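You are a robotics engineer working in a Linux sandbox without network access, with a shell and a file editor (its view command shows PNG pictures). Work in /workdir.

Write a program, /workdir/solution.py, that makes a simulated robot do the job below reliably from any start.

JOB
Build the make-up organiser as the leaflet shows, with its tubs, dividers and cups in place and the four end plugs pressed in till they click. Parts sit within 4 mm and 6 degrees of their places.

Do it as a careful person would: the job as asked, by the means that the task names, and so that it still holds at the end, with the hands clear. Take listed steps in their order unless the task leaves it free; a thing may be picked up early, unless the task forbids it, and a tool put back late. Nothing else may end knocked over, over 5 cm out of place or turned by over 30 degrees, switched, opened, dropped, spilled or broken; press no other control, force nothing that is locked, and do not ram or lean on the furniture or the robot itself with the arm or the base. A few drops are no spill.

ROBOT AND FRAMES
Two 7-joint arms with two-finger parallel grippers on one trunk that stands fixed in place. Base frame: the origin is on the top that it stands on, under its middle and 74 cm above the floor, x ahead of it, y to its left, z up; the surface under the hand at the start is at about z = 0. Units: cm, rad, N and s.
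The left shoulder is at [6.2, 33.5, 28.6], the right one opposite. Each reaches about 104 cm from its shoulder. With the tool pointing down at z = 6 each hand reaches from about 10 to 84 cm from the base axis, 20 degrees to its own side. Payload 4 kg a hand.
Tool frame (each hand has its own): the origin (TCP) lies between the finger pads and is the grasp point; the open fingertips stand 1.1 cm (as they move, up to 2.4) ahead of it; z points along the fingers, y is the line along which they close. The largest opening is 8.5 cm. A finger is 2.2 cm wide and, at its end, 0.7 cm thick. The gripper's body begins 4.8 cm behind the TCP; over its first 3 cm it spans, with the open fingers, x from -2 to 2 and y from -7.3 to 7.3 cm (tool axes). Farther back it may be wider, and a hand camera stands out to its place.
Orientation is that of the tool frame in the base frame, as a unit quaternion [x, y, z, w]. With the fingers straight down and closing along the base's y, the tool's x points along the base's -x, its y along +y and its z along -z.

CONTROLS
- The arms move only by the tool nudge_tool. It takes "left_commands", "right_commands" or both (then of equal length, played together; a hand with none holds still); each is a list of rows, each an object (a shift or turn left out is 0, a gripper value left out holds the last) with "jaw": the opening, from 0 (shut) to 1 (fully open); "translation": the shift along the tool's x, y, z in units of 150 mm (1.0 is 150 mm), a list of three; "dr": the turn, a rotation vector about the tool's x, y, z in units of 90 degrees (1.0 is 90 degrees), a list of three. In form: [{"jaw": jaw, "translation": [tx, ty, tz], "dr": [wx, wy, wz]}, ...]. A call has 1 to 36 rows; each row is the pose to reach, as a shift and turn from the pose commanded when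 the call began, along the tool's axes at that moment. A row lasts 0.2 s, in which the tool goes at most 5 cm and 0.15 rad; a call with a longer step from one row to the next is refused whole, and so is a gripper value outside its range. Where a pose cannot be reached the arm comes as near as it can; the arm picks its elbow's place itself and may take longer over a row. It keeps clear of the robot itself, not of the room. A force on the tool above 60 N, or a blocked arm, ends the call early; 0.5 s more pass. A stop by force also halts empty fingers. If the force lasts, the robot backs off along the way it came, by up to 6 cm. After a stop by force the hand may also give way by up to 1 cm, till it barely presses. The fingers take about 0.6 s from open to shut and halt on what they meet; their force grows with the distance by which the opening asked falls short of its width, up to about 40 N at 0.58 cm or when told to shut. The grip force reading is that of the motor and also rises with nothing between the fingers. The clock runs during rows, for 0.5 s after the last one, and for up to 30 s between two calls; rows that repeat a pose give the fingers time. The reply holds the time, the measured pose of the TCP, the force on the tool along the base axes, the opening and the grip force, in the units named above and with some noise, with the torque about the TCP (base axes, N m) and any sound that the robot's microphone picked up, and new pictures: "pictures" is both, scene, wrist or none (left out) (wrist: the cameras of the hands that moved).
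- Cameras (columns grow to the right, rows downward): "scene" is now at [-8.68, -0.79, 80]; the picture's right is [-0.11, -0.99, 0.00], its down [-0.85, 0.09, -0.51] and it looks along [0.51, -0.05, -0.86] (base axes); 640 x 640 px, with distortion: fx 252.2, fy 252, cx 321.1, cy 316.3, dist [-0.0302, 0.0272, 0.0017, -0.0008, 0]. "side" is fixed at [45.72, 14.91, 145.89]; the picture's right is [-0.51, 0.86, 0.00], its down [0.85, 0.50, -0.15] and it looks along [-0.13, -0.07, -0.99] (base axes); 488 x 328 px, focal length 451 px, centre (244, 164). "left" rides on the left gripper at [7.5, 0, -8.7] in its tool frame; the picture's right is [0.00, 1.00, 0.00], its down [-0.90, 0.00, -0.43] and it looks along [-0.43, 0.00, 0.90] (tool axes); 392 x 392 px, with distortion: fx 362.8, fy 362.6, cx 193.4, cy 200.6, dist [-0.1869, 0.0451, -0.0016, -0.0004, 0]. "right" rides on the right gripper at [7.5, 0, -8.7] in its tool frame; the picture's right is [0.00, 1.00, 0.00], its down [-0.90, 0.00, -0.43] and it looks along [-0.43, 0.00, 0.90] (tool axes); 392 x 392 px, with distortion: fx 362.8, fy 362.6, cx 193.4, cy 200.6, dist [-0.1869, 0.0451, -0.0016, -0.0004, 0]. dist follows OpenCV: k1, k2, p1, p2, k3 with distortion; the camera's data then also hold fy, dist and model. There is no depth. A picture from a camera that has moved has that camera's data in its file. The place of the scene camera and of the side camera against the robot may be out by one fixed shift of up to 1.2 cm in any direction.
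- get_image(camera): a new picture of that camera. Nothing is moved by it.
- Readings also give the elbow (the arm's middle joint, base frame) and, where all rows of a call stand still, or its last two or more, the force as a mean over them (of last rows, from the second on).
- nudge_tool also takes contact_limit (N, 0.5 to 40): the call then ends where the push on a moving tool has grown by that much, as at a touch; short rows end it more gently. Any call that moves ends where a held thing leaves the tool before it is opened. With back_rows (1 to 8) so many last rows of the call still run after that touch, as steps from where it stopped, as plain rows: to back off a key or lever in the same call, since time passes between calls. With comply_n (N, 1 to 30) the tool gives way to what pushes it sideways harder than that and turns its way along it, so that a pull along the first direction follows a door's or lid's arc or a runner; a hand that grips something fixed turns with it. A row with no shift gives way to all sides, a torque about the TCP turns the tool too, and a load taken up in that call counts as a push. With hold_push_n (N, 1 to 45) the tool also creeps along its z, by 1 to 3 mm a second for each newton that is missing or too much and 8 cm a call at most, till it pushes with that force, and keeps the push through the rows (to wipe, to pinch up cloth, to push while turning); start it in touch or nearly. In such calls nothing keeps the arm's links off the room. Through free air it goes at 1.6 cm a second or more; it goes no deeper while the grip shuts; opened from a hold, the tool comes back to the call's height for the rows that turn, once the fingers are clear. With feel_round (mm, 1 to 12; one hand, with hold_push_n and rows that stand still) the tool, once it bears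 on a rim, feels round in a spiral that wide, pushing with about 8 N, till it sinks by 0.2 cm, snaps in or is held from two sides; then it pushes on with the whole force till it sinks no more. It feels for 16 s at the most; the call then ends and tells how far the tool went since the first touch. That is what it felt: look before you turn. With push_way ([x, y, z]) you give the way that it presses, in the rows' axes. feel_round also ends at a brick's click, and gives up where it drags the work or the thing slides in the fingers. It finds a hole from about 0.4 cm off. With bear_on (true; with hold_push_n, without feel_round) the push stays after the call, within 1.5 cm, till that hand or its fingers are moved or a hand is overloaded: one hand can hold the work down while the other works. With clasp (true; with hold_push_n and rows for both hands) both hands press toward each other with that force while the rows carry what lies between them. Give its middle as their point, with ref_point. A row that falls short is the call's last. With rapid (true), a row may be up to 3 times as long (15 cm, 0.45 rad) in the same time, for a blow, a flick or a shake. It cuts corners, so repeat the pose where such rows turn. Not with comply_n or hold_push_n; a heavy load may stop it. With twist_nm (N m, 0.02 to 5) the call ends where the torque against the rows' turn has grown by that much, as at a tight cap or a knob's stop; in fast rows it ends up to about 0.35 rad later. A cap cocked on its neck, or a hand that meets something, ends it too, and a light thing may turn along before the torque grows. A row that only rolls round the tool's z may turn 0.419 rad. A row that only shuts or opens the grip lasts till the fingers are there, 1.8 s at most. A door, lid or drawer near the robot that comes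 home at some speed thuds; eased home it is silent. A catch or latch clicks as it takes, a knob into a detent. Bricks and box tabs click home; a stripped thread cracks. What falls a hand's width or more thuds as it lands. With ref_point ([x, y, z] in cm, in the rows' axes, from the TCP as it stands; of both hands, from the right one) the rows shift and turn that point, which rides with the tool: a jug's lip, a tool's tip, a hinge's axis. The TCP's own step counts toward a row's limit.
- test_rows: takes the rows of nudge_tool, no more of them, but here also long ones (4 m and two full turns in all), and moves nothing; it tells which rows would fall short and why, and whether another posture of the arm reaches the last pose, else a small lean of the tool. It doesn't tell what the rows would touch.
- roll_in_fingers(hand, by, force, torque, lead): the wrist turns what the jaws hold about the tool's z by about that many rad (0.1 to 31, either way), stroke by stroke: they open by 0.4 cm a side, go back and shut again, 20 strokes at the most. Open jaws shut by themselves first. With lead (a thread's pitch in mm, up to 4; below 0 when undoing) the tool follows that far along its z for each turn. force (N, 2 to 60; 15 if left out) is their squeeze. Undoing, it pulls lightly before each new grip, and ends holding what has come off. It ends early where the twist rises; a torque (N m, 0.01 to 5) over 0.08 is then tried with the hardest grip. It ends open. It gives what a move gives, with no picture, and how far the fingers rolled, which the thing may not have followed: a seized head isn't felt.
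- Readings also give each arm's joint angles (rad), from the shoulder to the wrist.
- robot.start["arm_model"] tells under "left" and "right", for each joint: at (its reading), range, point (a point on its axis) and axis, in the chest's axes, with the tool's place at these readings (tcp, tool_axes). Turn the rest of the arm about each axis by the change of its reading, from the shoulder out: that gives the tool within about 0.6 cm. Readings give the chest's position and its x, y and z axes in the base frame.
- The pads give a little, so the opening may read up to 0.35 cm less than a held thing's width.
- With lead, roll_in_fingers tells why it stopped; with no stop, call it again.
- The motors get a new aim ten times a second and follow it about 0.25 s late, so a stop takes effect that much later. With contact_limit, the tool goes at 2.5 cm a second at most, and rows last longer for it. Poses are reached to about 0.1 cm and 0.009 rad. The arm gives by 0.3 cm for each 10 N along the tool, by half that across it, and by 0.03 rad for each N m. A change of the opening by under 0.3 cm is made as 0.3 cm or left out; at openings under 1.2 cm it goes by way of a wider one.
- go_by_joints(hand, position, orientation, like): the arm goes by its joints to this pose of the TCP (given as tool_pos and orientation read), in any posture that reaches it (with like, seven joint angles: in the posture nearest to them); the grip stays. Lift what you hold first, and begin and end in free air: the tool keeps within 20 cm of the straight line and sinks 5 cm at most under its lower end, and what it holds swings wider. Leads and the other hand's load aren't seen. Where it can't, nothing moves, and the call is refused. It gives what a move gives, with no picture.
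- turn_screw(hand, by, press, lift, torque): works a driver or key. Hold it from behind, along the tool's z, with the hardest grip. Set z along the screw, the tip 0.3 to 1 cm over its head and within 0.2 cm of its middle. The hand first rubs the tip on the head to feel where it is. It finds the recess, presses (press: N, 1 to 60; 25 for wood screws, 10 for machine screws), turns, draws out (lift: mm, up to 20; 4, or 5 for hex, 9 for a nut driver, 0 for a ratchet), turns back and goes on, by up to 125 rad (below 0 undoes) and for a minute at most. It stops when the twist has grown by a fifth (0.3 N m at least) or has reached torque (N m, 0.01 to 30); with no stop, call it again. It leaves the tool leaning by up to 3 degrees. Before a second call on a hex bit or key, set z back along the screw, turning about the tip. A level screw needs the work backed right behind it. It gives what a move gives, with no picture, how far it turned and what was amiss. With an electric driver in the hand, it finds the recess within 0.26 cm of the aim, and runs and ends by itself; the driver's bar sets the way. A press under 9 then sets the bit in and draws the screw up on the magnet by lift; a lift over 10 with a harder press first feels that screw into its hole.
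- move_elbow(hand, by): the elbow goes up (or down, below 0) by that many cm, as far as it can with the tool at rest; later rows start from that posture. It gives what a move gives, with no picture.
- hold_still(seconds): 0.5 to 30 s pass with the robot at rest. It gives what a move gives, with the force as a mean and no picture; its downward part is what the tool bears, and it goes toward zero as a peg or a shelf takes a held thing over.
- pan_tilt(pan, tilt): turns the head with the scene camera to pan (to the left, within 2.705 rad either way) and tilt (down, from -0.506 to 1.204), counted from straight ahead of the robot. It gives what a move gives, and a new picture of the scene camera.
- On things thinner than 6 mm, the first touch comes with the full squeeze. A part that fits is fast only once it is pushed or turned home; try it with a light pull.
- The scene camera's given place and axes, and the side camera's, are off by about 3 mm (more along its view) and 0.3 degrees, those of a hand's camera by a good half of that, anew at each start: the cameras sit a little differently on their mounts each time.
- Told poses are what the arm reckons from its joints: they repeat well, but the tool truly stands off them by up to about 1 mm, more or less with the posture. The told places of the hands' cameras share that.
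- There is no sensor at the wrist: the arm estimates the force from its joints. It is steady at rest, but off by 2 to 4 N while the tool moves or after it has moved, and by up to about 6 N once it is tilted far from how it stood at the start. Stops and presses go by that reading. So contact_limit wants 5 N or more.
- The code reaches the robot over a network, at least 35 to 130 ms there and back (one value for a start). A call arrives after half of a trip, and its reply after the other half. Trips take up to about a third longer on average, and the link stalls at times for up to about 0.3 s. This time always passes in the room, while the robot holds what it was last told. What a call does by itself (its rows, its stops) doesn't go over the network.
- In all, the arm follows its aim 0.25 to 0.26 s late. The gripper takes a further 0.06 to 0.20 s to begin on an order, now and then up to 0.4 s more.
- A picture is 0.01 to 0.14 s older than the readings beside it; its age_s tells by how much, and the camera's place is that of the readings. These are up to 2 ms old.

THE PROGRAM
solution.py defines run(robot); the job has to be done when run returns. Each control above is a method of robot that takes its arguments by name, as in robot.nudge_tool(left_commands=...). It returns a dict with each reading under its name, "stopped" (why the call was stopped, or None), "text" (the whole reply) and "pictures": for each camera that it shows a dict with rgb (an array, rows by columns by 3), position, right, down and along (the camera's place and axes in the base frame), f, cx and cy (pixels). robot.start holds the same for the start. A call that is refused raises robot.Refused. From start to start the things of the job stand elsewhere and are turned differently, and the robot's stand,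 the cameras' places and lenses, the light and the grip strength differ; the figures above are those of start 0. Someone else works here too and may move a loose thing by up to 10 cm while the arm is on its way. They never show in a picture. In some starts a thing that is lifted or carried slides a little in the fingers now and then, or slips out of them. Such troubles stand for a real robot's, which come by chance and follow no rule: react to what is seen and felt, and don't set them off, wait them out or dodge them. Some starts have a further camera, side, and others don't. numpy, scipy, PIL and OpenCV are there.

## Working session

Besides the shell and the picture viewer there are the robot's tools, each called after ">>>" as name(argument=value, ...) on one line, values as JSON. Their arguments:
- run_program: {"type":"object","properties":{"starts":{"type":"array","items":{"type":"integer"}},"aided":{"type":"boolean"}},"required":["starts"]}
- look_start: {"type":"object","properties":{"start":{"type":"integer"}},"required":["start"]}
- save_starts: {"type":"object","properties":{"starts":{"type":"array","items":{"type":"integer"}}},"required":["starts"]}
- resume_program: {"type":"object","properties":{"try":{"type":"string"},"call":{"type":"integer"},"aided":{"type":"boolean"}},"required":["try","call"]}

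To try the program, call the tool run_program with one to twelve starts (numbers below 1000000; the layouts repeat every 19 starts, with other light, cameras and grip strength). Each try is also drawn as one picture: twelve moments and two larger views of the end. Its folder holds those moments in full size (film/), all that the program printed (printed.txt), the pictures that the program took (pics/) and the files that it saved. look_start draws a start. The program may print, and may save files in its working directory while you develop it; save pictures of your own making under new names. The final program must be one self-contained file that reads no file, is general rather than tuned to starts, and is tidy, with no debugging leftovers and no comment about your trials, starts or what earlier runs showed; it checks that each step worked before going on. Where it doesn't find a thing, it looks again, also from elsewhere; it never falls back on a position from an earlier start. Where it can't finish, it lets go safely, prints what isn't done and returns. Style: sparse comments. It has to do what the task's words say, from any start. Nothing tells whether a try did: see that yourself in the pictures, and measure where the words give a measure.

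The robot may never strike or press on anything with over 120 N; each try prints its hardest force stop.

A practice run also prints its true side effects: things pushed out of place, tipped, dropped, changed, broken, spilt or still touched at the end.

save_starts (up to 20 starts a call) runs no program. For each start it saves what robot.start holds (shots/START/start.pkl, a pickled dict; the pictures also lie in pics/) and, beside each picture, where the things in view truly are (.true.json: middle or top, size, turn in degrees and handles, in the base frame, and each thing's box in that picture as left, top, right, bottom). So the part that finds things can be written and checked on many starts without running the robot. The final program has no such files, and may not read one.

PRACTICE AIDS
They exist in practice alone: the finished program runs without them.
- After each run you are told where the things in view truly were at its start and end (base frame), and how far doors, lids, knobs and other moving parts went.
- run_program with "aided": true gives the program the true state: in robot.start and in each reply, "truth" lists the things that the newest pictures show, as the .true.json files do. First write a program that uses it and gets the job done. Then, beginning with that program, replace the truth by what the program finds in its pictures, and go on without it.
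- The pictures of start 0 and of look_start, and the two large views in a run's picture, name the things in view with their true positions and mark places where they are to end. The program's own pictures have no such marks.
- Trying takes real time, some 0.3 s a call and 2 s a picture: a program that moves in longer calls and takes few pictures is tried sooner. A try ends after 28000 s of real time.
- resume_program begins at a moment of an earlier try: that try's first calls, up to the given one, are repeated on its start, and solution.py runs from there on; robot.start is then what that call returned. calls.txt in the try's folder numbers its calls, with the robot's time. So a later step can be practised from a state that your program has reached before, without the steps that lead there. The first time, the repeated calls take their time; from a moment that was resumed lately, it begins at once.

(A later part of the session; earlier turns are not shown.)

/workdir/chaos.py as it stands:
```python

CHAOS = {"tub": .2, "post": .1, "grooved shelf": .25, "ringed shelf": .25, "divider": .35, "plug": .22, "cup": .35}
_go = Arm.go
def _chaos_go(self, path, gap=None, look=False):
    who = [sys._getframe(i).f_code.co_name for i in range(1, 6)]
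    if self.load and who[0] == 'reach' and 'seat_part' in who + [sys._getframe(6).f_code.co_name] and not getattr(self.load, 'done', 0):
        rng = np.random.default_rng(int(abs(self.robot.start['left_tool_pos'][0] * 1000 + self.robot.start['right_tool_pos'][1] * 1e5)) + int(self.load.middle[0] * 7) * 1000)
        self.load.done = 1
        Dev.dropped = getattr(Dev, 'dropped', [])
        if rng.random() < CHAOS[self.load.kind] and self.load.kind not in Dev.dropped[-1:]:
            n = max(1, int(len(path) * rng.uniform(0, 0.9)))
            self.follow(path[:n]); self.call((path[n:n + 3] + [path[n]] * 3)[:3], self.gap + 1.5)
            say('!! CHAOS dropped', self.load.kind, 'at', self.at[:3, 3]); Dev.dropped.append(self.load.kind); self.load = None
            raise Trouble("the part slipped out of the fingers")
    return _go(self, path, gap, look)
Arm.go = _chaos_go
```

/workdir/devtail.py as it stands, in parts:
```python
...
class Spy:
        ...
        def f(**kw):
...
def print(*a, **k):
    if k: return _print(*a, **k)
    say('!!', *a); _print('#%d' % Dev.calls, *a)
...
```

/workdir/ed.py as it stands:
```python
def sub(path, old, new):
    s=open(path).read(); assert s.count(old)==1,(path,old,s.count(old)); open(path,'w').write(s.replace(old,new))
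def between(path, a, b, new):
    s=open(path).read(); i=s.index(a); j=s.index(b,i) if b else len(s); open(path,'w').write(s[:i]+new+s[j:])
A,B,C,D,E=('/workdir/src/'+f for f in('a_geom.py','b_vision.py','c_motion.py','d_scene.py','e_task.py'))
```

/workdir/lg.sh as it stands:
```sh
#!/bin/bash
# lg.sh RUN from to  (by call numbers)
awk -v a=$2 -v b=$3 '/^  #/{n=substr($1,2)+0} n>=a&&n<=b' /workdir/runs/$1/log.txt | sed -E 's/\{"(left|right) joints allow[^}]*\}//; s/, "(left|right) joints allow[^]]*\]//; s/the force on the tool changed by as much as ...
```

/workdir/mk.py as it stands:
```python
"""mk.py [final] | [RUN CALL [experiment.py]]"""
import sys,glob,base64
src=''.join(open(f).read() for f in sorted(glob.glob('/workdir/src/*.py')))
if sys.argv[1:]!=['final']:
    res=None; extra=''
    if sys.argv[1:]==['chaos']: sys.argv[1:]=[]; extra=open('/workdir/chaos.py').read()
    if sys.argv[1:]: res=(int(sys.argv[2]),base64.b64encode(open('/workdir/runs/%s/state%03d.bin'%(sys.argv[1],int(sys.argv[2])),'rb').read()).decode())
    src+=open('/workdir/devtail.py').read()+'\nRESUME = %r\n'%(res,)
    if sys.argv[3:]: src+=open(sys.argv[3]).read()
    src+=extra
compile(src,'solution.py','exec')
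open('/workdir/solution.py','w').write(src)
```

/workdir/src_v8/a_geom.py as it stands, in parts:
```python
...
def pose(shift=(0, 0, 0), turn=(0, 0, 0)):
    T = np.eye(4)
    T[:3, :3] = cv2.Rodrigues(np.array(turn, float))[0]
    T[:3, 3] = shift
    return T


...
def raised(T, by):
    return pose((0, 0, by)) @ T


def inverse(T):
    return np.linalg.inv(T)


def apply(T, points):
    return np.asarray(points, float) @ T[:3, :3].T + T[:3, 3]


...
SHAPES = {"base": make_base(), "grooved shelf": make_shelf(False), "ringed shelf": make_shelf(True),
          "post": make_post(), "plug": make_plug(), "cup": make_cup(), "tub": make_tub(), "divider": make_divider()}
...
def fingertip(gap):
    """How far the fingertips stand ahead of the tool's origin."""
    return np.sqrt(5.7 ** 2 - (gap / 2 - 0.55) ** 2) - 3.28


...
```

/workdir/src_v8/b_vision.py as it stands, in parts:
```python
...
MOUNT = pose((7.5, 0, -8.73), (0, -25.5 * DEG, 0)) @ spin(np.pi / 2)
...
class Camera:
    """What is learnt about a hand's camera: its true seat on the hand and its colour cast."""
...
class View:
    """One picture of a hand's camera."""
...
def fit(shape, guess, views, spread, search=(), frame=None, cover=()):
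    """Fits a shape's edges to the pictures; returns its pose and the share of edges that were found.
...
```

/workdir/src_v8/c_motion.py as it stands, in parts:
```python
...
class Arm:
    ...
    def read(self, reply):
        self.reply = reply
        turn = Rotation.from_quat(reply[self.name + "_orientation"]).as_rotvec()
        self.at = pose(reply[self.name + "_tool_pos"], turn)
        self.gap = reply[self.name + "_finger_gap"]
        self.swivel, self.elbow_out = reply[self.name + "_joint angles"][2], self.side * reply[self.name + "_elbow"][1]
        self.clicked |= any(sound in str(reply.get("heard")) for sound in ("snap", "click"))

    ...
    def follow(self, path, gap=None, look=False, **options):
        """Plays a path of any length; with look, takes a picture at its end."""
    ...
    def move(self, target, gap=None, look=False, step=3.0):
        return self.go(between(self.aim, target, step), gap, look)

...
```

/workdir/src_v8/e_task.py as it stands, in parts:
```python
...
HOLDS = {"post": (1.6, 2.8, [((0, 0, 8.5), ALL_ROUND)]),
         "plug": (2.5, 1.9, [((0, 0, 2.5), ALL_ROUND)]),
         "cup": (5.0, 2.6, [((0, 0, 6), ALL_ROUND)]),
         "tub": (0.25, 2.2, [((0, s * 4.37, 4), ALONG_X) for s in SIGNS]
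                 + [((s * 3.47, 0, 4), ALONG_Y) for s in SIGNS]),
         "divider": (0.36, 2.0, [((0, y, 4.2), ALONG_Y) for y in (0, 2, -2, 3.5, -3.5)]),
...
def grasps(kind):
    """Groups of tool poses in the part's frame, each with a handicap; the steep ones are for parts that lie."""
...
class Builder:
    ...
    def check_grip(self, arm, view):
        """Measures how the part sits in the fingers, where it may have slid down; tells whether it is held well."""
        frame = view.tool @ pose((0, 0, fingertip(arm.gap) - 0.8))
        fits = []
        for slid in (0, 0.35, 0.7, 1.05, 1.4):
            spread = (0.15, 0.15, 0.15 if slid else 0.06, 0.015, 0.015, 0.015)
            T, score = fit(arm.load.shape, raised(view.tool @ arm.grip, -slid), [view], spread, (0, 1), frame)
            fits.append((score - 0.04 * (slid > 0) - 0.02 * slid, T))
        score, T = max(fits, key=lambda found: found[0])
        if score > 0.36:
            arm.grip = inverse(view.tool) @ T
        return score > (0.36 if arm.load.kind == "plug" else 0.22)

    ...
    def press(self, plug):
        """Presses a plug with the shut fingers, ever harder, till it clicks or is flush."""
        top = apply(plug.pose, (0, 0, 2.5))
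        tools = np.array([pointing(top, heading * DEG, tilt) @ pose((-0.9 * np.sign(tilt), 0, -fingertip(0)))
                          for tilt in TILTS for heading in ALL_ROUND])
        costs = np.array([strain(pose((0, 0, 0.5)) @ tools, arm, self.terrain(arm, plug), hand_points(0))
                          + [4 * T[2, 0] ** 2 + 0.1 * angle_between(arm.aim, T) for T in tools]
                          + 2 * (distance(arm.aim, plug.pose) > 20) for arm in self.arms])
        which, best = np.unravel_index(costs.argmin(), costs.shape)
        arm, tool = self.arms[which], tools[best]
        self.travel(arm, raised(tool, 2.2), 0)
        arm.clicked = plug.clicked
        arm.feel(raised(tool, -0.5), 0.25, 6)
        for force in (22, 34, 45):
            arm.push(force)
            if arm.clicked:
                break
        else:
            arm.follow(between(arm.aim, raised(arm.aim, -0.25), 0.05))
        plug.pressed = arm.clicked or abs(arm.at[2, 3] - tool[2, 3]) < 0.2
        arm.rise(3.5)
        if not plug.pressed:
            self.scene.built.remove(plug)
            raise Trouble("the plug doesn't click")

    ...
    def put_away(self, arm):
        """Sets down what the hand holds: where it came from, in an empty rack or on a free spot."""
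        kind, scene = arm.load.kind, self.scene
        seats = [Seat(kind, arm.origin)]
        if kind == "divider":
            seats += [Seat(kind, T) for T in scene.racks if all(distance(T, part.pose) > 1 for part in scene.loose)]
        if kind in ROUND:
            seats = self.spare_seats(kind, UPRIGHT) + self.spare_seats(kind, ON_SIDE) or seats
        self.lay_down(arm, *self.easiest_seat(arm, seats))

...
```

View /workdir/v/x.png

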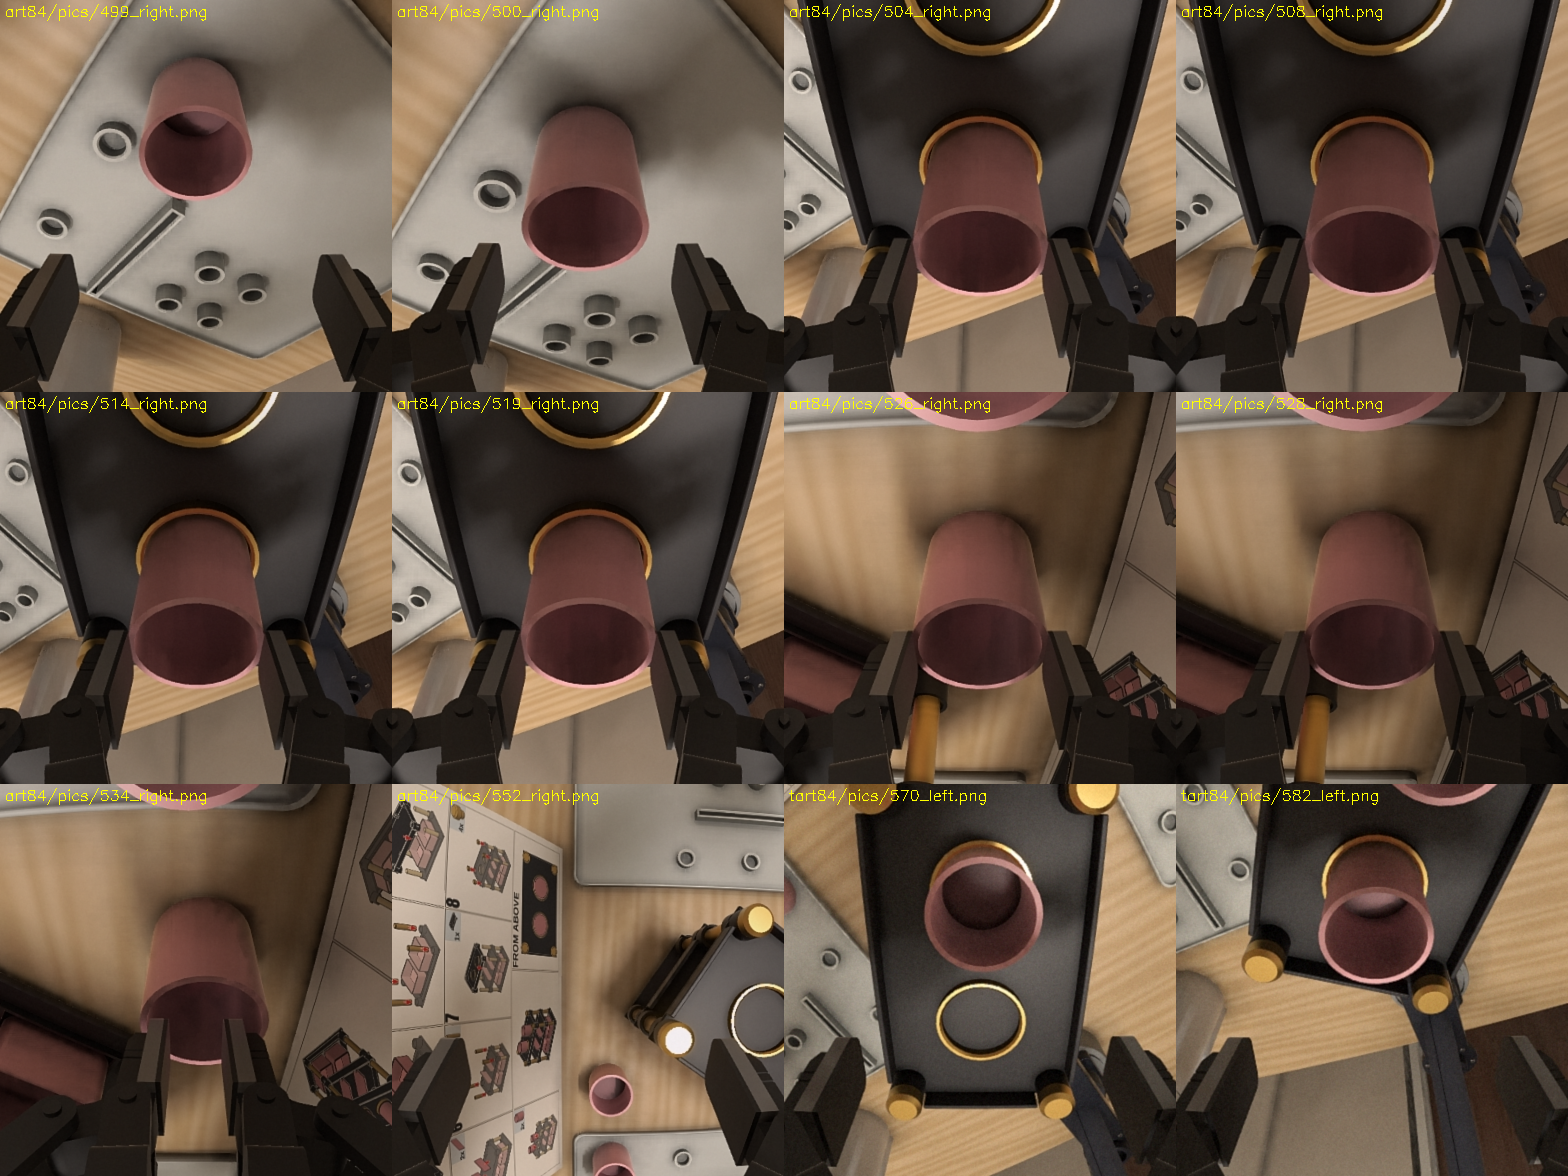

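```bash
cd /workdir && cat src/b_vision.py | sed -n 1,330p; cat runs/041_start84/pics/504_right.json
```

```text
# ---------------------------------------------------------------- pictures

MOUNT = pose((7.5, 0, -8.73), (0, -25.5 * DEG, 0)) @ spin(np.pi / 2)
WOOD, TRAY = np.array([0.15, 0.25]), np.array([0.01, 0.04])


class Camera:
    """What is learnt about a hand's camera: its true seat on the hand and its colour cast."""

    def __init__(self):
        self.mount = MOUNT
        self.cast = np.zeros(2)

    def seat_by_fingers(self, view):
        fingers, tip = Shape(), fingertip(view.gap)
        for s in SIGNS:
            y = s * view.gap / 2
            fingers.line((-0.8, y, tip), (0.8, y, tip), 0.13)
            fingers.line((-1.1, y, tip - 0.4), (-1.1, y, tip - 3.3), 0.24)
            fingers.line((1.1, y + s * 0.645, tip - 0.45), (1.1, y + s * 0.645, tip - 1), 0.14)
            fingers.line((1.1, y + s * 0.15, tip - 0.37), (1.1, y + s * 0.5, tip - 0.37), 0.04)
        found, _ = fit(fingers, view.tool, [view], (0.45, 0.45, 0.45, 0.002, 0.002, 0.002), (0, 1, 2),
                       frame=view.tool @ MOUNT, cover=None)
        return inverse(found) @ view.tool @ self.mount

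    def calibrate(self, views):
        seats = [self.seat_by_fingers(view) for view in views]
        self.mount = pose(np.median([seat[:3, 3] for seat in seats], 0)) @ pose(turn=turn_of(MOUNT))
        chroma = np.vstack([view.chroma()[:240:4, ::4].reshape(-1, 2) for view in views])
        counts = cv2.GaussianBlur(np.histogram2d(*chroma.T, 120, [(-0.4, 0.8)] * 2)[0], None, 1.5)
        pairs = counts * np.roll(counts, np.rint(100 * (WOOD - TRAY)).astype(int), (0, 1))
        self.cast = (np.array(np.unravel_index(pairs.argmax(), pairs.shape)) - 39.5) / 100 - WOOD


class View:
    """One picture of a hand's camera."""

    def __init__(self, reply, hand, camera):
        self.data = data = reply["pictures"][hand]
        self.camera, self.gap = camera, reply[hand + "_finger_gap"]
        axes = np.array([data["right"], data["down"], data["along"]]).T
        self.tool = pose(reply[hand + "_tool_pos"], Rotation.from_matrix(axes @ MOUNT[:3, :3].T).as_rotvec())
        self.rgb = data["rgb"].astype(np.float32)
        self.hand = make_hand(self.gap)
        self.grain = self._edge_directions()
        self._paints = None
        self.clear = np.zeros(self.rgb.shape[:2], np.float32)
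        self.clear[2:-2, 2:-2] = 1
        for hull in self.hand.hulls[:-1]:
            self.fill(self.clear, apply(self.tool, hull), 0)
        self.clear = cv2.erode(self.clear, np.ones((9, 9)))

    @property
    def eye(self):
        return (self.tool @ self.camera.mount)[:3, 3]

    def project(self, points):
        local = apply(inverse(self.tool @ self.camera.mount), points)
        depth = np.maximum(local[..., 2], 0.1)
        x, y = np.clip(local[..., 0] / depth, -1, 1), np.clip(local[..., 1] / depth, -1, 1)
        k1, k2, p1, p2, _ = self.data.get("dist", (0,) * 5)
        r2 = x * x + y * y
        radial = 1 + k1 * r2 + k2 * r2 * r2
        u = self.data["f"] * (x * radial + 2 * p1 * x * y + p2 * (r2 + 2 * x * x))
        v = self.data.get("fy", self.data["f"]) * (y * radial + p1 * (r2 + 2 * y * y) + 2 * p2 * x * y)
        return np.stack([u + self.data["cx"], v + self.data["cy"]], -1)

    def fill(self, image, hull, value):
        cv2.fillConvexPoly(image, cv2.convexHull(np.rint(self.project(hull)).astype(np.int32)), value)

    def shows(self, points, cover):
        """Which points lie in the picture, hidden neither by the hand nor by the (shape, pose) pairs of cover."""
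        pixels = self.project(points)
        seen = ((pixels > 4) & (pixels < np.array(self.rgb.shape[1::-1]) - 5)).all(1)
        for shape, T in [] if cover is None else [(self.hand, self.tool), *cover]:
            back = inverse(T)
            seen[seen] = ~shape.hides(apply(back, points[seen]), apply(back, self.eye), 0.06)
        return seen

    def _edge_directions(self):
        """Per pixel, twice the angle of the edge's normal as a complex number; 1 long at a clear edge."""
        soft = cv2.GaussianBlur(16 * np.sqrt(self.rgb), None, 0.8)
        slope = (cv2.Sobel(soft, -1, 1, 0) + 1j * cv2.Sobel(soft, -1, 0, 1)) / 8
        field = (slope ** 2).sum(2) / ((abs(slope) ** 2).sum(2) + 16)
        return cv2.GaussianBlur(field.real, None, 0.8) + 1j * cv2.GaussianBlur(field.imag, None, 0.8)

    def chroma(self):
        return -np.diff(np.log(cv2.GaussianBlur(self.rgb, None, 0.8) + 8))

    def paint(self, name):
        """Per pixel, how much it looks like that material."""
        if self._paints is None:
            red, yellow = np.moveaxis(self.chroma() - self.camera.cast, 2, 0)
            light = cv2.GaussianBlur(self.rgb.mean(2), None, 0.8)
            bright = np.percentile(light, 85)
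            around = cv2.morphologyEx(light, cv2.MORPH_OPEN, cv2.getStructuringElement(cv2.MORPH_ELLIPSE, (27, 27)))
            gold = ramp(yellow - red, 0.15, 0.23) * ramp(light / bright, 0.15, 0.3)
            glare = ramp(light - around, 20, 45) * ramp(light / bright, 1.05, 1.15) * ramp(red, 0.1, 0.05)
            paints = {"gold": np.maximum(gold, glare),
                      "pink": ramp(red - 0.7 * yellow, 0.07, 0.15) * ramp(yellow, -0.2, -0.1),
                      "black": ramp(light / bright, 0.72, 0.56) * ramp(np.hypot(red - 0.02, yellow - 0.02), 0.2, 0.14),
                      "wood": ramp(yellow, 0.15, 0.2) * (1 - gold),
                      "plain": 1 - abs(self.grain)}
            self._paints = {key: value.astype(np.float32) for key, value in paints.items()}
        return self._paints[name]

    def nearest_edges(self, pixels, normals, reach):
        """Offset along each normal to the best edge within reach (px), and that edge's clearness."""
        steps = np.arange(-np.ceil(reach) - 1, np.ceil(reach) + 1.1, 0.5)
        profile = 0
        for aside in (-1, 0, 1):
            at = pixels[:, None] + steps[:, None] * normals[:, None] + aside * (normals[:, ::-1] * (1, -1))[:, None]
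            profile = profile + cv2.remap(self.rgb, at.astype(np.float32), None, cv2.INTER_CUBIC,
                                          borderMode=cv2.BORDER_REPLICATE) / 3
        slope = np.linalg.norm(profile[:, 2:] - profile[:, :-2], axis=2)
        before, here, after = slope[:, :-2], slope[:, 1:-1], slope[:, 2:]
        steps = steps[2:-2]
        merit = ((here >= before) & (here > after)) * np.minimum(here, 25) ** 0.7 * np.exp(-1.4 * (steps / reach) ** 2)
        best = np.arange(len(pixels)), merit.argmax(1)
        between = (before - after)[best] / np.minimum((before - 2 * here + after)[best], -1e-9)
        return steps[best[1]] + 0.25 * np.clip(between, -1, 1), (merit[best] > 0) * ramp(here[best], 2, 12)


def sample(image, pixels):
    column = np.clip(np.rint(pixels[..., 0]).astype(int), 0, image.shape[1] - 1)
    return image[np.clip(np.rint(pixels[..., 1]).astype(int), 0, image.shape[0] - 1), column]


def outline(shape, T, view, cover, frame):
    """The visible edge points of a shape: their pixels, normals and how the pixels move with the pose."""
    eye = apply(inverse(T), view.eye)
    points, tangents = shape.edges(eye)
    free = ~shape.hides(points, eye, -0.02)
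    points, tangents = apply(T, points[free]), tangents[free] @ T[:3, :3].T
    pixels = view.project(points)
    along = view.project(points + 0.01 * tangents) - pixels
    length = np.linalg.norm(along, axis=1)
    keep = view.shows(points, cover) & (length > 0.02)
    points, pixels = points[keep], pixels[keep]
    normals = along[keep, ::-1] * (1, -1) / length[keep, None]
    moves = [points + 1e-3 * axis for axis in frame[:3, :3].T]
    moves += [points + 1e-3 * np.cross(axis, points - frame[:3, 3]) for axis in frame[:3, :3].T]
    return pixels, normals, np.moveaxis(view.project(np.array(moves)) - pixels, 0, 2) / 1e-3


def inward(shape, T, view, pixels, normals):
    """Per edge point, the side of its normal on which the shape lies; 0 away from the silhouette."""
    mask = np.zeros(view.rgb.shape[:2], np.uint8)
    for hull in shape.hulls:
        view.fill(mask, apply(T, hull), 1)
    return sample(mask, pixels + 2.5 * normals).astype(int) - sample(mask, pixels - 2.5 * normals)


def merits(shape, T, outlines, trials, blur=0):
    """How well each trial change of pose lays edges on edges and the silhouette round the shape's colour."""
    def soft(image):
        return cv2.GaussianBlur(image, None, blur) if blur else image

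    merit = 0
    thin = 1 + sum(len(pixels) for _, (pixels, _, _) in outlines) // 260
    for view, parts in outlines:
        pixels, normals, slopes = (part[::thin] for part in parts)
        moved = pixels.astype(np.float32) + np.tensordot(trials.astype(np.float32), slopes.astype(np.float32), (1, 2))
        grain = soft(view.grain.real) + 1j * soft(view.grain.imag)
        merit = merit + (sample(grain, moved) @ (normals[:, 0] - 1j * normals[:, 1]) ** 2).real * (1 + 0.3 * blur)
        if shape.paint:
            side, paint = inward(shape, T, view, pixels, normals), soft(view.paint(shape.paint))
            moved, step = moved[:, side != 0], ((1.5 + blur) * side[:, None] * normals)[side != 0]
            merit = merit + (sample(paint, moved + step) - sample(paint, moved - step)).sum(1)
    return merit


def best_change(shape, T, outlines, spread, axes):
    """The best change of pose along the given axes: on a grid, or for all six by ever finer random trials."""
    if len(axes) == 6:
        dice, best = np.random.default_rng(0), np.zeros((8, 6))
        for stride in np.geomspace(0.7, 0.05, 10):
            trials = np.vstack([best, np.repeat(best, 200, 0) + stride * spread * dice.normal(size=(1600, 6))])
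            best = trials[np.argsort(-merits(shape, T, outlines, trials, 6 * stride))[:8]]
        return best[0]
    ranges = [[0]] * 6
    for axis in axes:
        speed = max(np.percentile(np.linalg.norm(slopes[..., axis], axis=1), 80) for _, (_, _, slopes) in outlines)
        n = int(np.clip(spread[axis] * speed / 1.7, 1, 11 if len(axes) > 2 else 24))
        ranges[axis] = np.linspace(-spread[axis], spread[axis], 2 * n + 1)
    trials = np.array(list(product(*ranges)))
    return trials[np.argmax(merits(shape, T, outlines, trials) * (1 - 0.04 * ((trials / spread) ** 2).sum(1)))]


def fit(shape, guess, views, spread, search=(), frame=None, cover=()):
    """Fits a shape's edges to the pictures; returns its pose and the share of edges that were found.

    spread is the doubt in the guess: three shifts and three turns along the axes of frame."""
    spread = np.array(spread, float)
    frame = pose(apply(guess, shape.middle)) if frame is None else frame

    def changed(change):
        return frame @ pose(change[:3], change[3:]) @ inverse(frame) @ guess

    def outlines(change):
        found = [(view, outline(shape, changed(change), view, cover, frame)) for view in views]
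        return [(view, parts) for view, parts in found if len(parts[0]) >= 8]

    change = np.zeros(6)
    if search and outlines(change):
        change = best_change(shape, guess, outlines(change), spread, search)
    for reach in (3, 2, 1.5, 1.5):
        rows, misses, weights = [], [], []
        for view, (pixels, normals, slopes) in outlines(change):
            miss, clearness = view.nearest_edges(pixels, normals, reach)
            rows.append(np.einsum("ni,nik->nk", normals, slopes))
            misses.append(miss)
            weights.append(clearness * min(2, 80 / len(miss)))
        if not rows:
            return guess, 0.0
        rows, misses, weights = np.vstack(rows), np.concatenate(misses), np.concatenate(weights)
        step = np.zeros(6)
        for _ in range(5):
            weighted = rows.T * weights / (1 + ((misses - rows @ step) / (0.3 * reach)) ** 2)
            step = np.linalg.solve(weighted @ rows + np.diag(spread ** -2), weighted @ misses - change / spread ** 2)
        change += step
    agreement = [(sample(view.grain, pixels) * (normals[:, 0] - 1j * normals[:, 1]) ** 2).real
                 for view, (pixels, normals, _) in outlines(change)]
    return changed(change), np.concatenate(agreement).mean() if agreement else 0.0


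def painted(shape, T, views, cover=()):
    """The share of a shape's picture that has its colour."""
    points = apply(T, shape.middle + 0.75 * (shape.points - shape.middle))
    values = [value for view in views
              for value in sample(view.paint(shape.paint), view.project(points[view.shows(points, cover)]))]
    return np.mean(values) if values else 0.0


def contrast(shape, T, views, cover=()):
    """How much more of a shape's colour lies just inside its silhouette than just outside."""
    values = []
    for view in views:
        pixels, normals, _ = outline(shape, T, view, cover, np.eye(4))
        if len(pixels):
            side = inward(shape, T, view, pixels, normals)
            reach = max(1.5, 0.15 * view.data["f"] / np.linalg.norm(view.eye - apply(T, shape.middle)))
            pixels, step = pixels[side != 0], (reach * side[:, None] * normals)[side != 0]
            paint = view.paint(shape.paint)
            values.extend(sample(paint, pixels + step) - sample(paint, pixels - step))
    return np.mean(values) if values else 0.0


# ---------------------------------------------------------------- finding things

CELL = 0.2
TRAY_HALF, TRAY_FLOOR, TRAY_RIM = (15.1, 16.0), 0.5, 0.9
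TRAY_RINGS = [(-8.4, -12.25), (0.6, -12.25)]
FOUND, LIKELY, SURE, CLEAR = 0.22, 0.42, 0.5, 0.62


class Plan:
    """A patch of the table as a raster, rows along y and columns along x."""

    def __init__(self, low, high):
        self.low = np.array(low, float)
        self.x, self.y = np.meshgrid(np.arange(low[0], high[0], CELL), np.arange(low[1], high[1], CELL))

    def cells(self, points):
        return (np.asarray(points)[..., :2] - self.low) / CELL

    def stamp(self, points):
        """The cells under the convex hull of the points."""
        mask = np.zeros(self.x.shape, np.uint8)
        cv2.fillConvexPoly(mask, cv2.convexHull(np.rint(self.cells(points) * 16).astype(np.int32)), 1, shift=4)
        return mask

    def paint(self, views, name, z, cover=()):
        """The mean of the pictures' paint on the level z, where cover doesn't hide it; that level comes out sharp."""
        points = np.dstack([self.x, self.y, np.full_like(self.x, z)])
        hulls = [apply(T, hull) for shape, T in cover for hull in shape.hulls]
        total, weight = 0, 0.05
        for view in views:
            clear = view.clear.copy()
            for hull in hulls:
                if hull[:, 2].max() > z:
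                    view.fill(clear, hull, 0)
            pixels = view.project(points).astype(np.float32)
            seen = cv2.remap(clear, pixels, None, cv2.INTER_LINEAR)
            total, weight = total + seen * cv2.remap(view.paint(name), pixels, None, cv2.INTER_LINEAR), weight + seen
        return (total / weight).astype(np.float32)


def disc(radius):
    size = 2 * int(round(radius / CELL)) + 1
    return cv2.getStructuringElement(cv2.MORPH_ELLIPSE, (size, size))


def foot(kind, T):
    """The height of a part's lowest point."""
    return apply(T, np.vstack([SHAPES[kind].corners, SHAPES[kind].points]))[:, 2].min()


def resting(kind, turn):
    """The pose of a part so turned, lying on z = 0 with its middle over the origin."""
    T = pose(turn=turn)
    middle = apply(T, SHAPES[kind].middle)
    return pose((-middle[0], -middle[1], -foot(kind, T))) @ T


UPRIGHT, ON_STEM, ON_SIDE, TOPPLING, ON_HEAD = ((0, angle * DEG, 0) for angle in (0, 68, 90, 110, 180))
# how a part can rest: its turn, the level where it shows best, the step of headings, how many look alike from afar
RESTS = {"base": [(UPRIGHT, 0.8, 5, 1)],
         "grooved shelf": [(UPRIGHT, 2.6, 5, 1)],
         "ringed shelf": [(UPRIGHT, 2.6, 5, 1)],
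         "tub": [(UPRIGHT, 3.0, 6, 1)],
         "cup": [(UPRIGHT, 4.5, 180, 1), (ON_SIDE, 2.5, 12, 4), (ON_HEAD, 4.5, 180, 1)],
         "divider": [(UPRIGHT, 4.2, 3, 1), (ON_SIDE, 0.3, 5, 1)],
         "post": [(UPRIGHT, (4, 6.5, 8.2), 180, 1), (ON_SIDE, 0.8, 6, 1)],
         "plug": [(UPRIGHT, 2.3, 180, 1), (ON_STEM, 1.3, 180, 12), (ON_SIDE, 1.3, 180, 12), (ON_HEAD, 1.2, 180, 1)]}


def sightings(kind, rest, views, plan, floor, allowed, cover, count):
    """Rough poses on the floor at which a blot of the part's colour has the part's outline."""
    turn, level, step, alike = rest
    shape, T = SHAPES[kind], resting(kind, turn)
    paint = np.mean([plan.paint(views, shape.paint, floor + z, cover) for z in np.atleast_1d(level)], 0) * allowed
    reach = np.linalg.norm(apply(T, shape.corners)[:, :2], axis=1).max() + 1.6
    half = np.ceil(reach / CELL) * CELL
    small = Plan((-half, -half), (half + CELL / 2, half + CELL / 2))
    best, heading = np.full(paint.shape, -1, np.float32), np.zeros(paint.shape)
    for angle in np.arange(0, 180, step) * DEG:
        inside = small.stamp(apply(spin(angle) @ T, shape.corners))
{"position": [29.0, -5.82, 33.06], "right": [-0.5726, -0.8198, -0.0077], "down": [-0.6274, 0.4322, 0.6479], "along": [-0.5277, 0.3759, -0.7618], "f": 362.8, "cx": 193.4, "cy": 200.6, "fy": 362.6, "dist": [-0.1869, 0.0451, -0.0016, -0.0004, 0], "model": "radial", "age_s": 0.037}
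```

```bash
cd /workdir && cat > g5.py <<'E'
import glob,json,sys
exec(''.join(open(f).read() for f in sorted(glob.glob('src/*.py'))))
np.set_printoptions(precision=2, suppress=True, linewidth=200)
def load(f,gap):
    j=json.load(open(f+'.json')); j['rgb']=cv2.imread(f+'.png')[...,::-1]; h=f.split('_')[-1]
    axes=np.array([j['right'],j['down'],j['along']]).T
    R=Rotation.from_matrix(axes@MOUNT[:3,:3].T)
    pos=np.array(j['position'])-R.apply(MOUNT[:3,3])
    return View({'pictures':{h:j},h+'_finger_gap':gap,h+'_tool_pos':pos},h,Camera())
for n in ('504_right','508_right','519_right','526_right','564_left','577_left'):
    v=load('runs/041_start84/pics/'+n,4.96)
    G=[g for h,grp in grasps('cup') for g in grp[:1]]
    g=max(G,key=lambda g:(v.tool@inverse(g))[2,2])
    grip=inverse(g)
    frame = v.tool @ pose((0, 0, fingertip(4.96) - 0.8))
    print(n,v.tool[:3,3],(v.tool@grip)[:3,3],(v.tool@grip)[2,2])
    out=[]
    for slid in np.arange(0,2.7,.35):
        spread = (0.15, 0.15, 0.15 if slid else 0.06, 0.015, 0.015, 0.015)
        T, score = fit(SHAPES['cup'], raised(v.tool @ grip, -slid), [v], spread, (0, 1), frame)
        out.append('%.2f:%.2f(%.2f)'%(slid,score,((v.tool@grip)-T)[2,3]))
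    print('   ',' '.join(out))
E
python g5.py
```

```text
504_right [21.25 -0.34 26.55] [21.08 -0.17 20.91] 0.9999678752447272
    0.00:0.11(-0.03) 0.35:0.15(0.48) 0.70:0.20(0.81) 1.05:0.29(1.05) 1.40:0.37(1.40) 1.75:0.46(1.81) 2.10:0.58(2.16) 2.45:0.75(2.50)
508_right [21.29 -0.25 26.54] [21.11 -0.09 20.91] 0.9999918250368014
    0.00:0.11(-0.02) 0.35:0.13(0.42) 0.70:0.20(0.78) 1.05:0.31(1.06) 1.40:0.37(1.41) 1.75:0.46(1.78) 2.10:0.57(2.16) 2.45:0.76(2.50)
519_right [21.3  -0.18 26.51] [21.11 -0.01 20.88] 0.9999806277577534
    0.00:0.12(-0.03) 0.35:0.17(0.39) 0.70:0.20(0.77) 1.05:0.29(1.14) 1.40:0.37(1.51) 1.75:0.44(1.80) 2.10:0.60(2.16) 2.45:0.78(2.50)
526_right [38.65  5.4   7.89] [38.63  5.15  2.26] 0.9999931594896896
    0.00:0.09(-0.02) 0.35:0.12(0.34) 0.70:0.09(0.69) 1.05:0.14(1.08) 1.40:0.19(1.43) 1.75:0.28(1.88) 2.10:0.52(2.22) 2.45:0.66(2.47)
564_left [27.69 -5.09 26.14] [27.7  -5.09 20.66] 0.9999975206212915
    0.00:0.49(0.01) 0.35:0.71(0.23) 0.70:0.43(0.61) 1.05:0.32(1.06) 1.40:0.30(1.35) 1.75:0.29(1.62) 2.10:0.26(2.07) 2.45:0.26(2.47)
577_left [21.07 -0.32 26.32] [20.8  -0.22 20.68] 0.999980939971895
    0.00:0.50(0.06) 0.35:0.74(0.24) 0.70:0.18(0.78) 1.05:0.22(1.11) 1.40:0.27(1.42) 1.75:0.28(1.71) 2.10:0.22(2.11) 2.45:0.23(2.47)
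```

```bash
cd /workdir && cat > p1.py <<'E'
from ed import *
sub(E, "        for slid in (0, 0.35, 0.7, 1.05, 1.4):\n", "        for slid in np.arange(0, HOLDS[arm.load.kind][1] + 0.15, 0.35):\n")
sub(E, '''        kind, scene = arm.load.kind, self.scene
''', '''        self.check_grip(arm, arm.move(arm.aim, look=True))
        kind, scene = arm.load.kind, self.scene
''')
sub(E, '''            if arm.clicked:
                break
        else:
''', '''            if arm.clicked:
                break
            drift = (arm.at - tool)[:3, 3] * (1, 1, 0)  # under load the arm gives sideways, which cocks the plug
            arm.follow(between(arm.aim, pose(-drift) @ arm.aim, 0.15))
        else:
''')
sub(E, '''        which, best = np.unravel_index(costs.argmin(), costs.shape)
''', '''        costs += self.in_a_row * self.dice.random(costs.shape)
        which, best = np.unravel_index(costs.argmin(), costs.shape)
''')
E
python p1.py; awk 'length>120' src/*.py; cat st.py | head -30; ls runs/034_start46 | head -5; ls runs/034_start46/x*.pkl | wc -l; nproc; python mk.py 042_start84 472
```

```text
"""offline access to saved states"""
from dev import *
import io,zlib
from vf import lv,fits,mk
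class FakeRobot:
    Refused=KeyError
    start=pickle.load(open('/workdir/shots/0/start.pkl','rb'))
class Unpick(pickle.Unpickler):
    def persistent_load(s,i): return FakeRobot if i=='robot' else FakeRobot.start if i=='reply' else globals()[i[6:]] if i.startswith('class') else SHAPES[i[6:]]
def state(run,n):
    b=Unpick(io.BytesIO(zlib.decompress(open(f'runs/{run}/state{n:03d}.bin','rb').read()))).load()
    for a in b.arms: a.home=Arm(FakeRobot,a.name,a.side).home; a.swivel=0
    b.scene.__dict__.setdefault('racks',[])
    return b
def tl(T): return round(np.sign(-T[2, 0]) * np.arccos(-T[2, 2] * .99999) / DEG)
def vs(run,a,b): return [lv(run,n) for n in range(a,b+1) if os.path.exists(f'runs/{run}/x{n:03d}.pkl')]
def ps(p): return '%s%d%s%s' % (p.kind[:3], 100 * p.score, p.middle.round(1), '' if p.pose[2, 2] > .999 else '/%.0f' % (np.arccos(max(-1, p.pose[2, 2])) / DEG))
def crops(views,shape,T,half=45,z=4):
    out=[]
    for v in views:
        c=v.project(apply(T,shape.middle)); M=np.array([[z,0,z*(half-c[0])],[0,z,z*(half-c[1])]],float)
        im=cv2.warpAffine(v.rgb,M,(2*half*z,)*2,flags=cv2.INTER_CUBIC).clip(0,255).astype(np.uint8)
        for q in outline(shape,T,v,(),np.eye(4))[0]: cv2.circle(im,tuple(np.round(M@[*q,1]).astype(int)),1,(0,0,255),-1)
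        out.append(im)
    return np.hstack(out)
calls.txt
errs.pkl
film
film.png
fits.pkl
140
2
```

>>> resume_program(try="042_start84", call=472)

```text
start 84: the program ran to its end; ended at 1595 s after 154 calls; force stops 0; side effects: none; picture: runs/043_start84/film.png
truly, at the start (base frame, cm): rack base middle [24.3, -2.8, 1.3], turned 145.0 degrees; grooved shelf middle [43.5, 33.9, 2.0], turned -17.0 degrees; ringed shelf middle [40.0, -49.4, 2.0], turned -127.0 degrees; rack post middle [18.2, 27.3, 4.8], turned -90.0 degrees; rack post middle [18.2, 32.1, 4.8], turned -90.0 degrees; rack post middle [23.8, 27.3, 4.8], turned -90.0 degrees; rack post middle [23.8, 32.1, 4.8], turned -90.0 degrees; little tub middle [21.0, 38.7, 2.5], turned -90.0 degrees; brush cup middle [38.5, 15.3, 3.5], turned -90.0 degrees; shelf divider middle [21.0, 21.5, 2.6], turned -90.0 degrees; rack post middle [18.2, -36.3, 4.8], turned -90.0 degrees; rack post middle [18.2, -41.1, 4.8], turned -90.0 degrees; rack post middle [23.8, -36.3, 4.8], turned -90.0 degrees; rack post middle [23.8, -41.1, 4.8], turned -90.0 degrees; little tub middle [21.0, -47.7, 2.5], turned -90.0 degrees; brush cup middle [34.1, -26.6, 3.5], turned 28.0 degrees
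truly, at the end (base frame, cm): rack base middle [24.3, -2.8, 1.3], turned 145.0 degrees; grooved shelf middle [24.3, -2.8, 9.6], turned -35.0 degrees; ringed shelf middle [24.3, -2.8, 18.5], turned -35.0 degrees; rack post middle [29.3, -12.8, 5.1], turned 1.0 degrees; rack post middle [29.3, -12.8, 13.9], turned -64.0 degrees; rack post middle [13.3, -1.5, 5.1], turned -63.0 degrees; rack post middle [19.4, 7.1, 5.1], turned -143.0 degrees; little tub middle [27.7, -5.4, 2.8], turned 145.0 degrees; brush cup middle [27.8, -5.2, 21.6], turned -23.0 degrees; shelf divider middle [27.1, -4.6, 11.8], turned -35.0 degrees; rack post middle [19.3, 7.2, 13.9], turned -74.0 degrees; rack post middle [13.3, -1.5, 13.9], turned -49.0 degrees; rack post middle [35.4, -4.1, 5.1], turned -94.0 degrees; little tub middle [21.1, -0.4, 2.8], turned -35.0 degrees; brush cup middle [20.9, -0.3, 21.6], turned -75.0 degrees; shelf divider middle [21.5, -0.7, 11.8], turned -35.0 degrees
#494 Trouble: the plug doesn't click.
#626 built 21
#626 calls 626 real 520 s
```

```bash
cd /workdir && ./lg.sh 043_start84 472 500 150
```

```text
 #473 1218/5s l n11 at [28.89 13.68 20.63] F [-1. -2. .] gap 8.48 q3 -.2 ey 24 
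 #474 1222/9s l n15 at [23.88 17.5 6.75] F [. -1. -.] gap 3.84 q3 -.2 ey 21 
 #475 1224/11s l n9 {lim8} at [23.86 17.47 3.77] F [-. -1. -.] gap 3.84 q3 -.1 ey 19 
 #476 1226/12s l n3 at [23.86 17.47 3.77] F [-. -1. -.] gap 2.48 q3 -.1 ey 19 
 #477 1228/14s l n4 at [23.86 17.49 5.93] F [-1. -1. -1.] gap 2.48 q3 -.2 ey 20 
 #478 1234/22s l n25 at [13.97 -1.63 24.59] F [-1. -1. .] gap 2.48 q3 -.3 ey 22 
 fit0 check_grip v[478] d [-.05 -. .02] r [-. -.6 . ] s .61 at [13.36 -1.55 21.37]
 fit1 measure_stack v[478] d [-.05 .06 . ] r [. . .3] s .73 at [24.41 -2.81 16.8 ]
 #479 1237/29s l n19 {lim10} at [13.91 -1.66 22.97] F [. -1. -2.] gap 2.48 q3 -.3 ey 22 {"row 15: touch"}
 #480 1239/33s l n5 {'hold_push_n': 10} at [13.9 -1.68 22.79] F [-1. . 9.] gap 2.48 q3 -.3 ey 22 
 #481 1241/36s l n3 at [13.89 -1.68 22.83] F [-. -. .] gap 3.80 q3 -.3 ey 22 
 #482 1242/36s l n3 at [13.81 -1.58 24.96] F [-1. -1. -1.] gap 3.80 q3 -.3 ey 23 
 #483 1244/38s l n6 at [12.16 -1.42 28.16] F [-2. -1. -.] gap 8.53 q3 -.3 ey 24 
 fit2 measure_stack v[483] d [.06 -. -. ] r [-. . .1] s .77 at [24.47 -2.81 16.8 ]
 fit3 measure_seated v[483] d [.01 -.01 .68] r [.5 -.1 -. ] s .79 at [13.41 -1.55 19.67]
 #484 1246/41s l n5 at [13.11 -1.55 26.16] F [-1. -1. -.] gap .00 q3 -.3 ey 25 
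 #485 1249/45s l n14 {lim6} at [13.15 -1.63 24.68] F [-1. -1. 1.] gap .00 q3 -.3 ey 25 {"row 10: touch"}
 #486 1251/49s l n5 {'hold_push_n': 22} at [13.3 -1.74 24.43] F [-2. . 21.] gap .00 q3 -.3 ey 25 
 #487 1252/52s l n3 at [13.19 -1.67 24.45] F [-1. -. 21.] gap .00 q3 -.3 ey 25 
 #488 1254/55s l n5 {'hold_push_n': 34} at [13.19 -1.73 24.38] F [-1. 1. 33.] gap .00 q3 -.3 ey 25 
 #489 1254/57s l n2 at [13.22 -1.62 24.35] F [-1. -1. 33.] gap .00 q3 -.3 ey 25 
 #490 1256/61s l n5 {'hold_push_n': 45} at [13.18 -1.68 24.32] F [-. -. 45.] gap .00 q3 -.3 ey 25 
 #491 1257/63s l n2 at [13.21 -1.61 24.3 ] F [-. -1. 45.] gap .00 q3 -.3 ey 25 
 #492 1259/68s l n7 at [13.21 -1.63 24.28] F [-1. . 49.] gap .00 q3 -.3 ey 25 
 #493 1260/72s l n4 at [13.01 -1.16 25.57] F [-1. -1. -1.] gap .00 q3 -.3 ey 25 
 #494 1262/74s l n3 at [13.25 -1.63 27.79] F [-1. -. -1.] gap .00 q3 -.3 ey 27 
!! Trouble: the plug doesn't click.
== recover after call 494
 #495 1266/78s l n20 at [45.08 42.99 31.98] F [-2. -1. .] gap .00 q3 .4 ey 33 
 #496 1268/80s go_by l n0 at [44.99 42.98 31.97] F [-1. -. -1.] gap .00 q3 .0 ey 36 
 #497 1273/84s l n17 at [33.3 41.47 34.57] F [1. -1. .] gap 8.48 q3 -.2 ey 33 
 #498 1275/86s l n9 at [29.93 41.02 35.02] F [-. -1. -.] gap 8.48 q3 -.3 ey 33 
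 #499 1278/88s l n10 at [47.99 41.98 34.95] F [-1. -1. -.] gap 8.48 q3 -.3 ey 35 
 #500 1281/91s l n11 at [45.93 23.01 35.03] F [-1. -2. -2.] gap 8.48 q3 -.4 ey 30 
```

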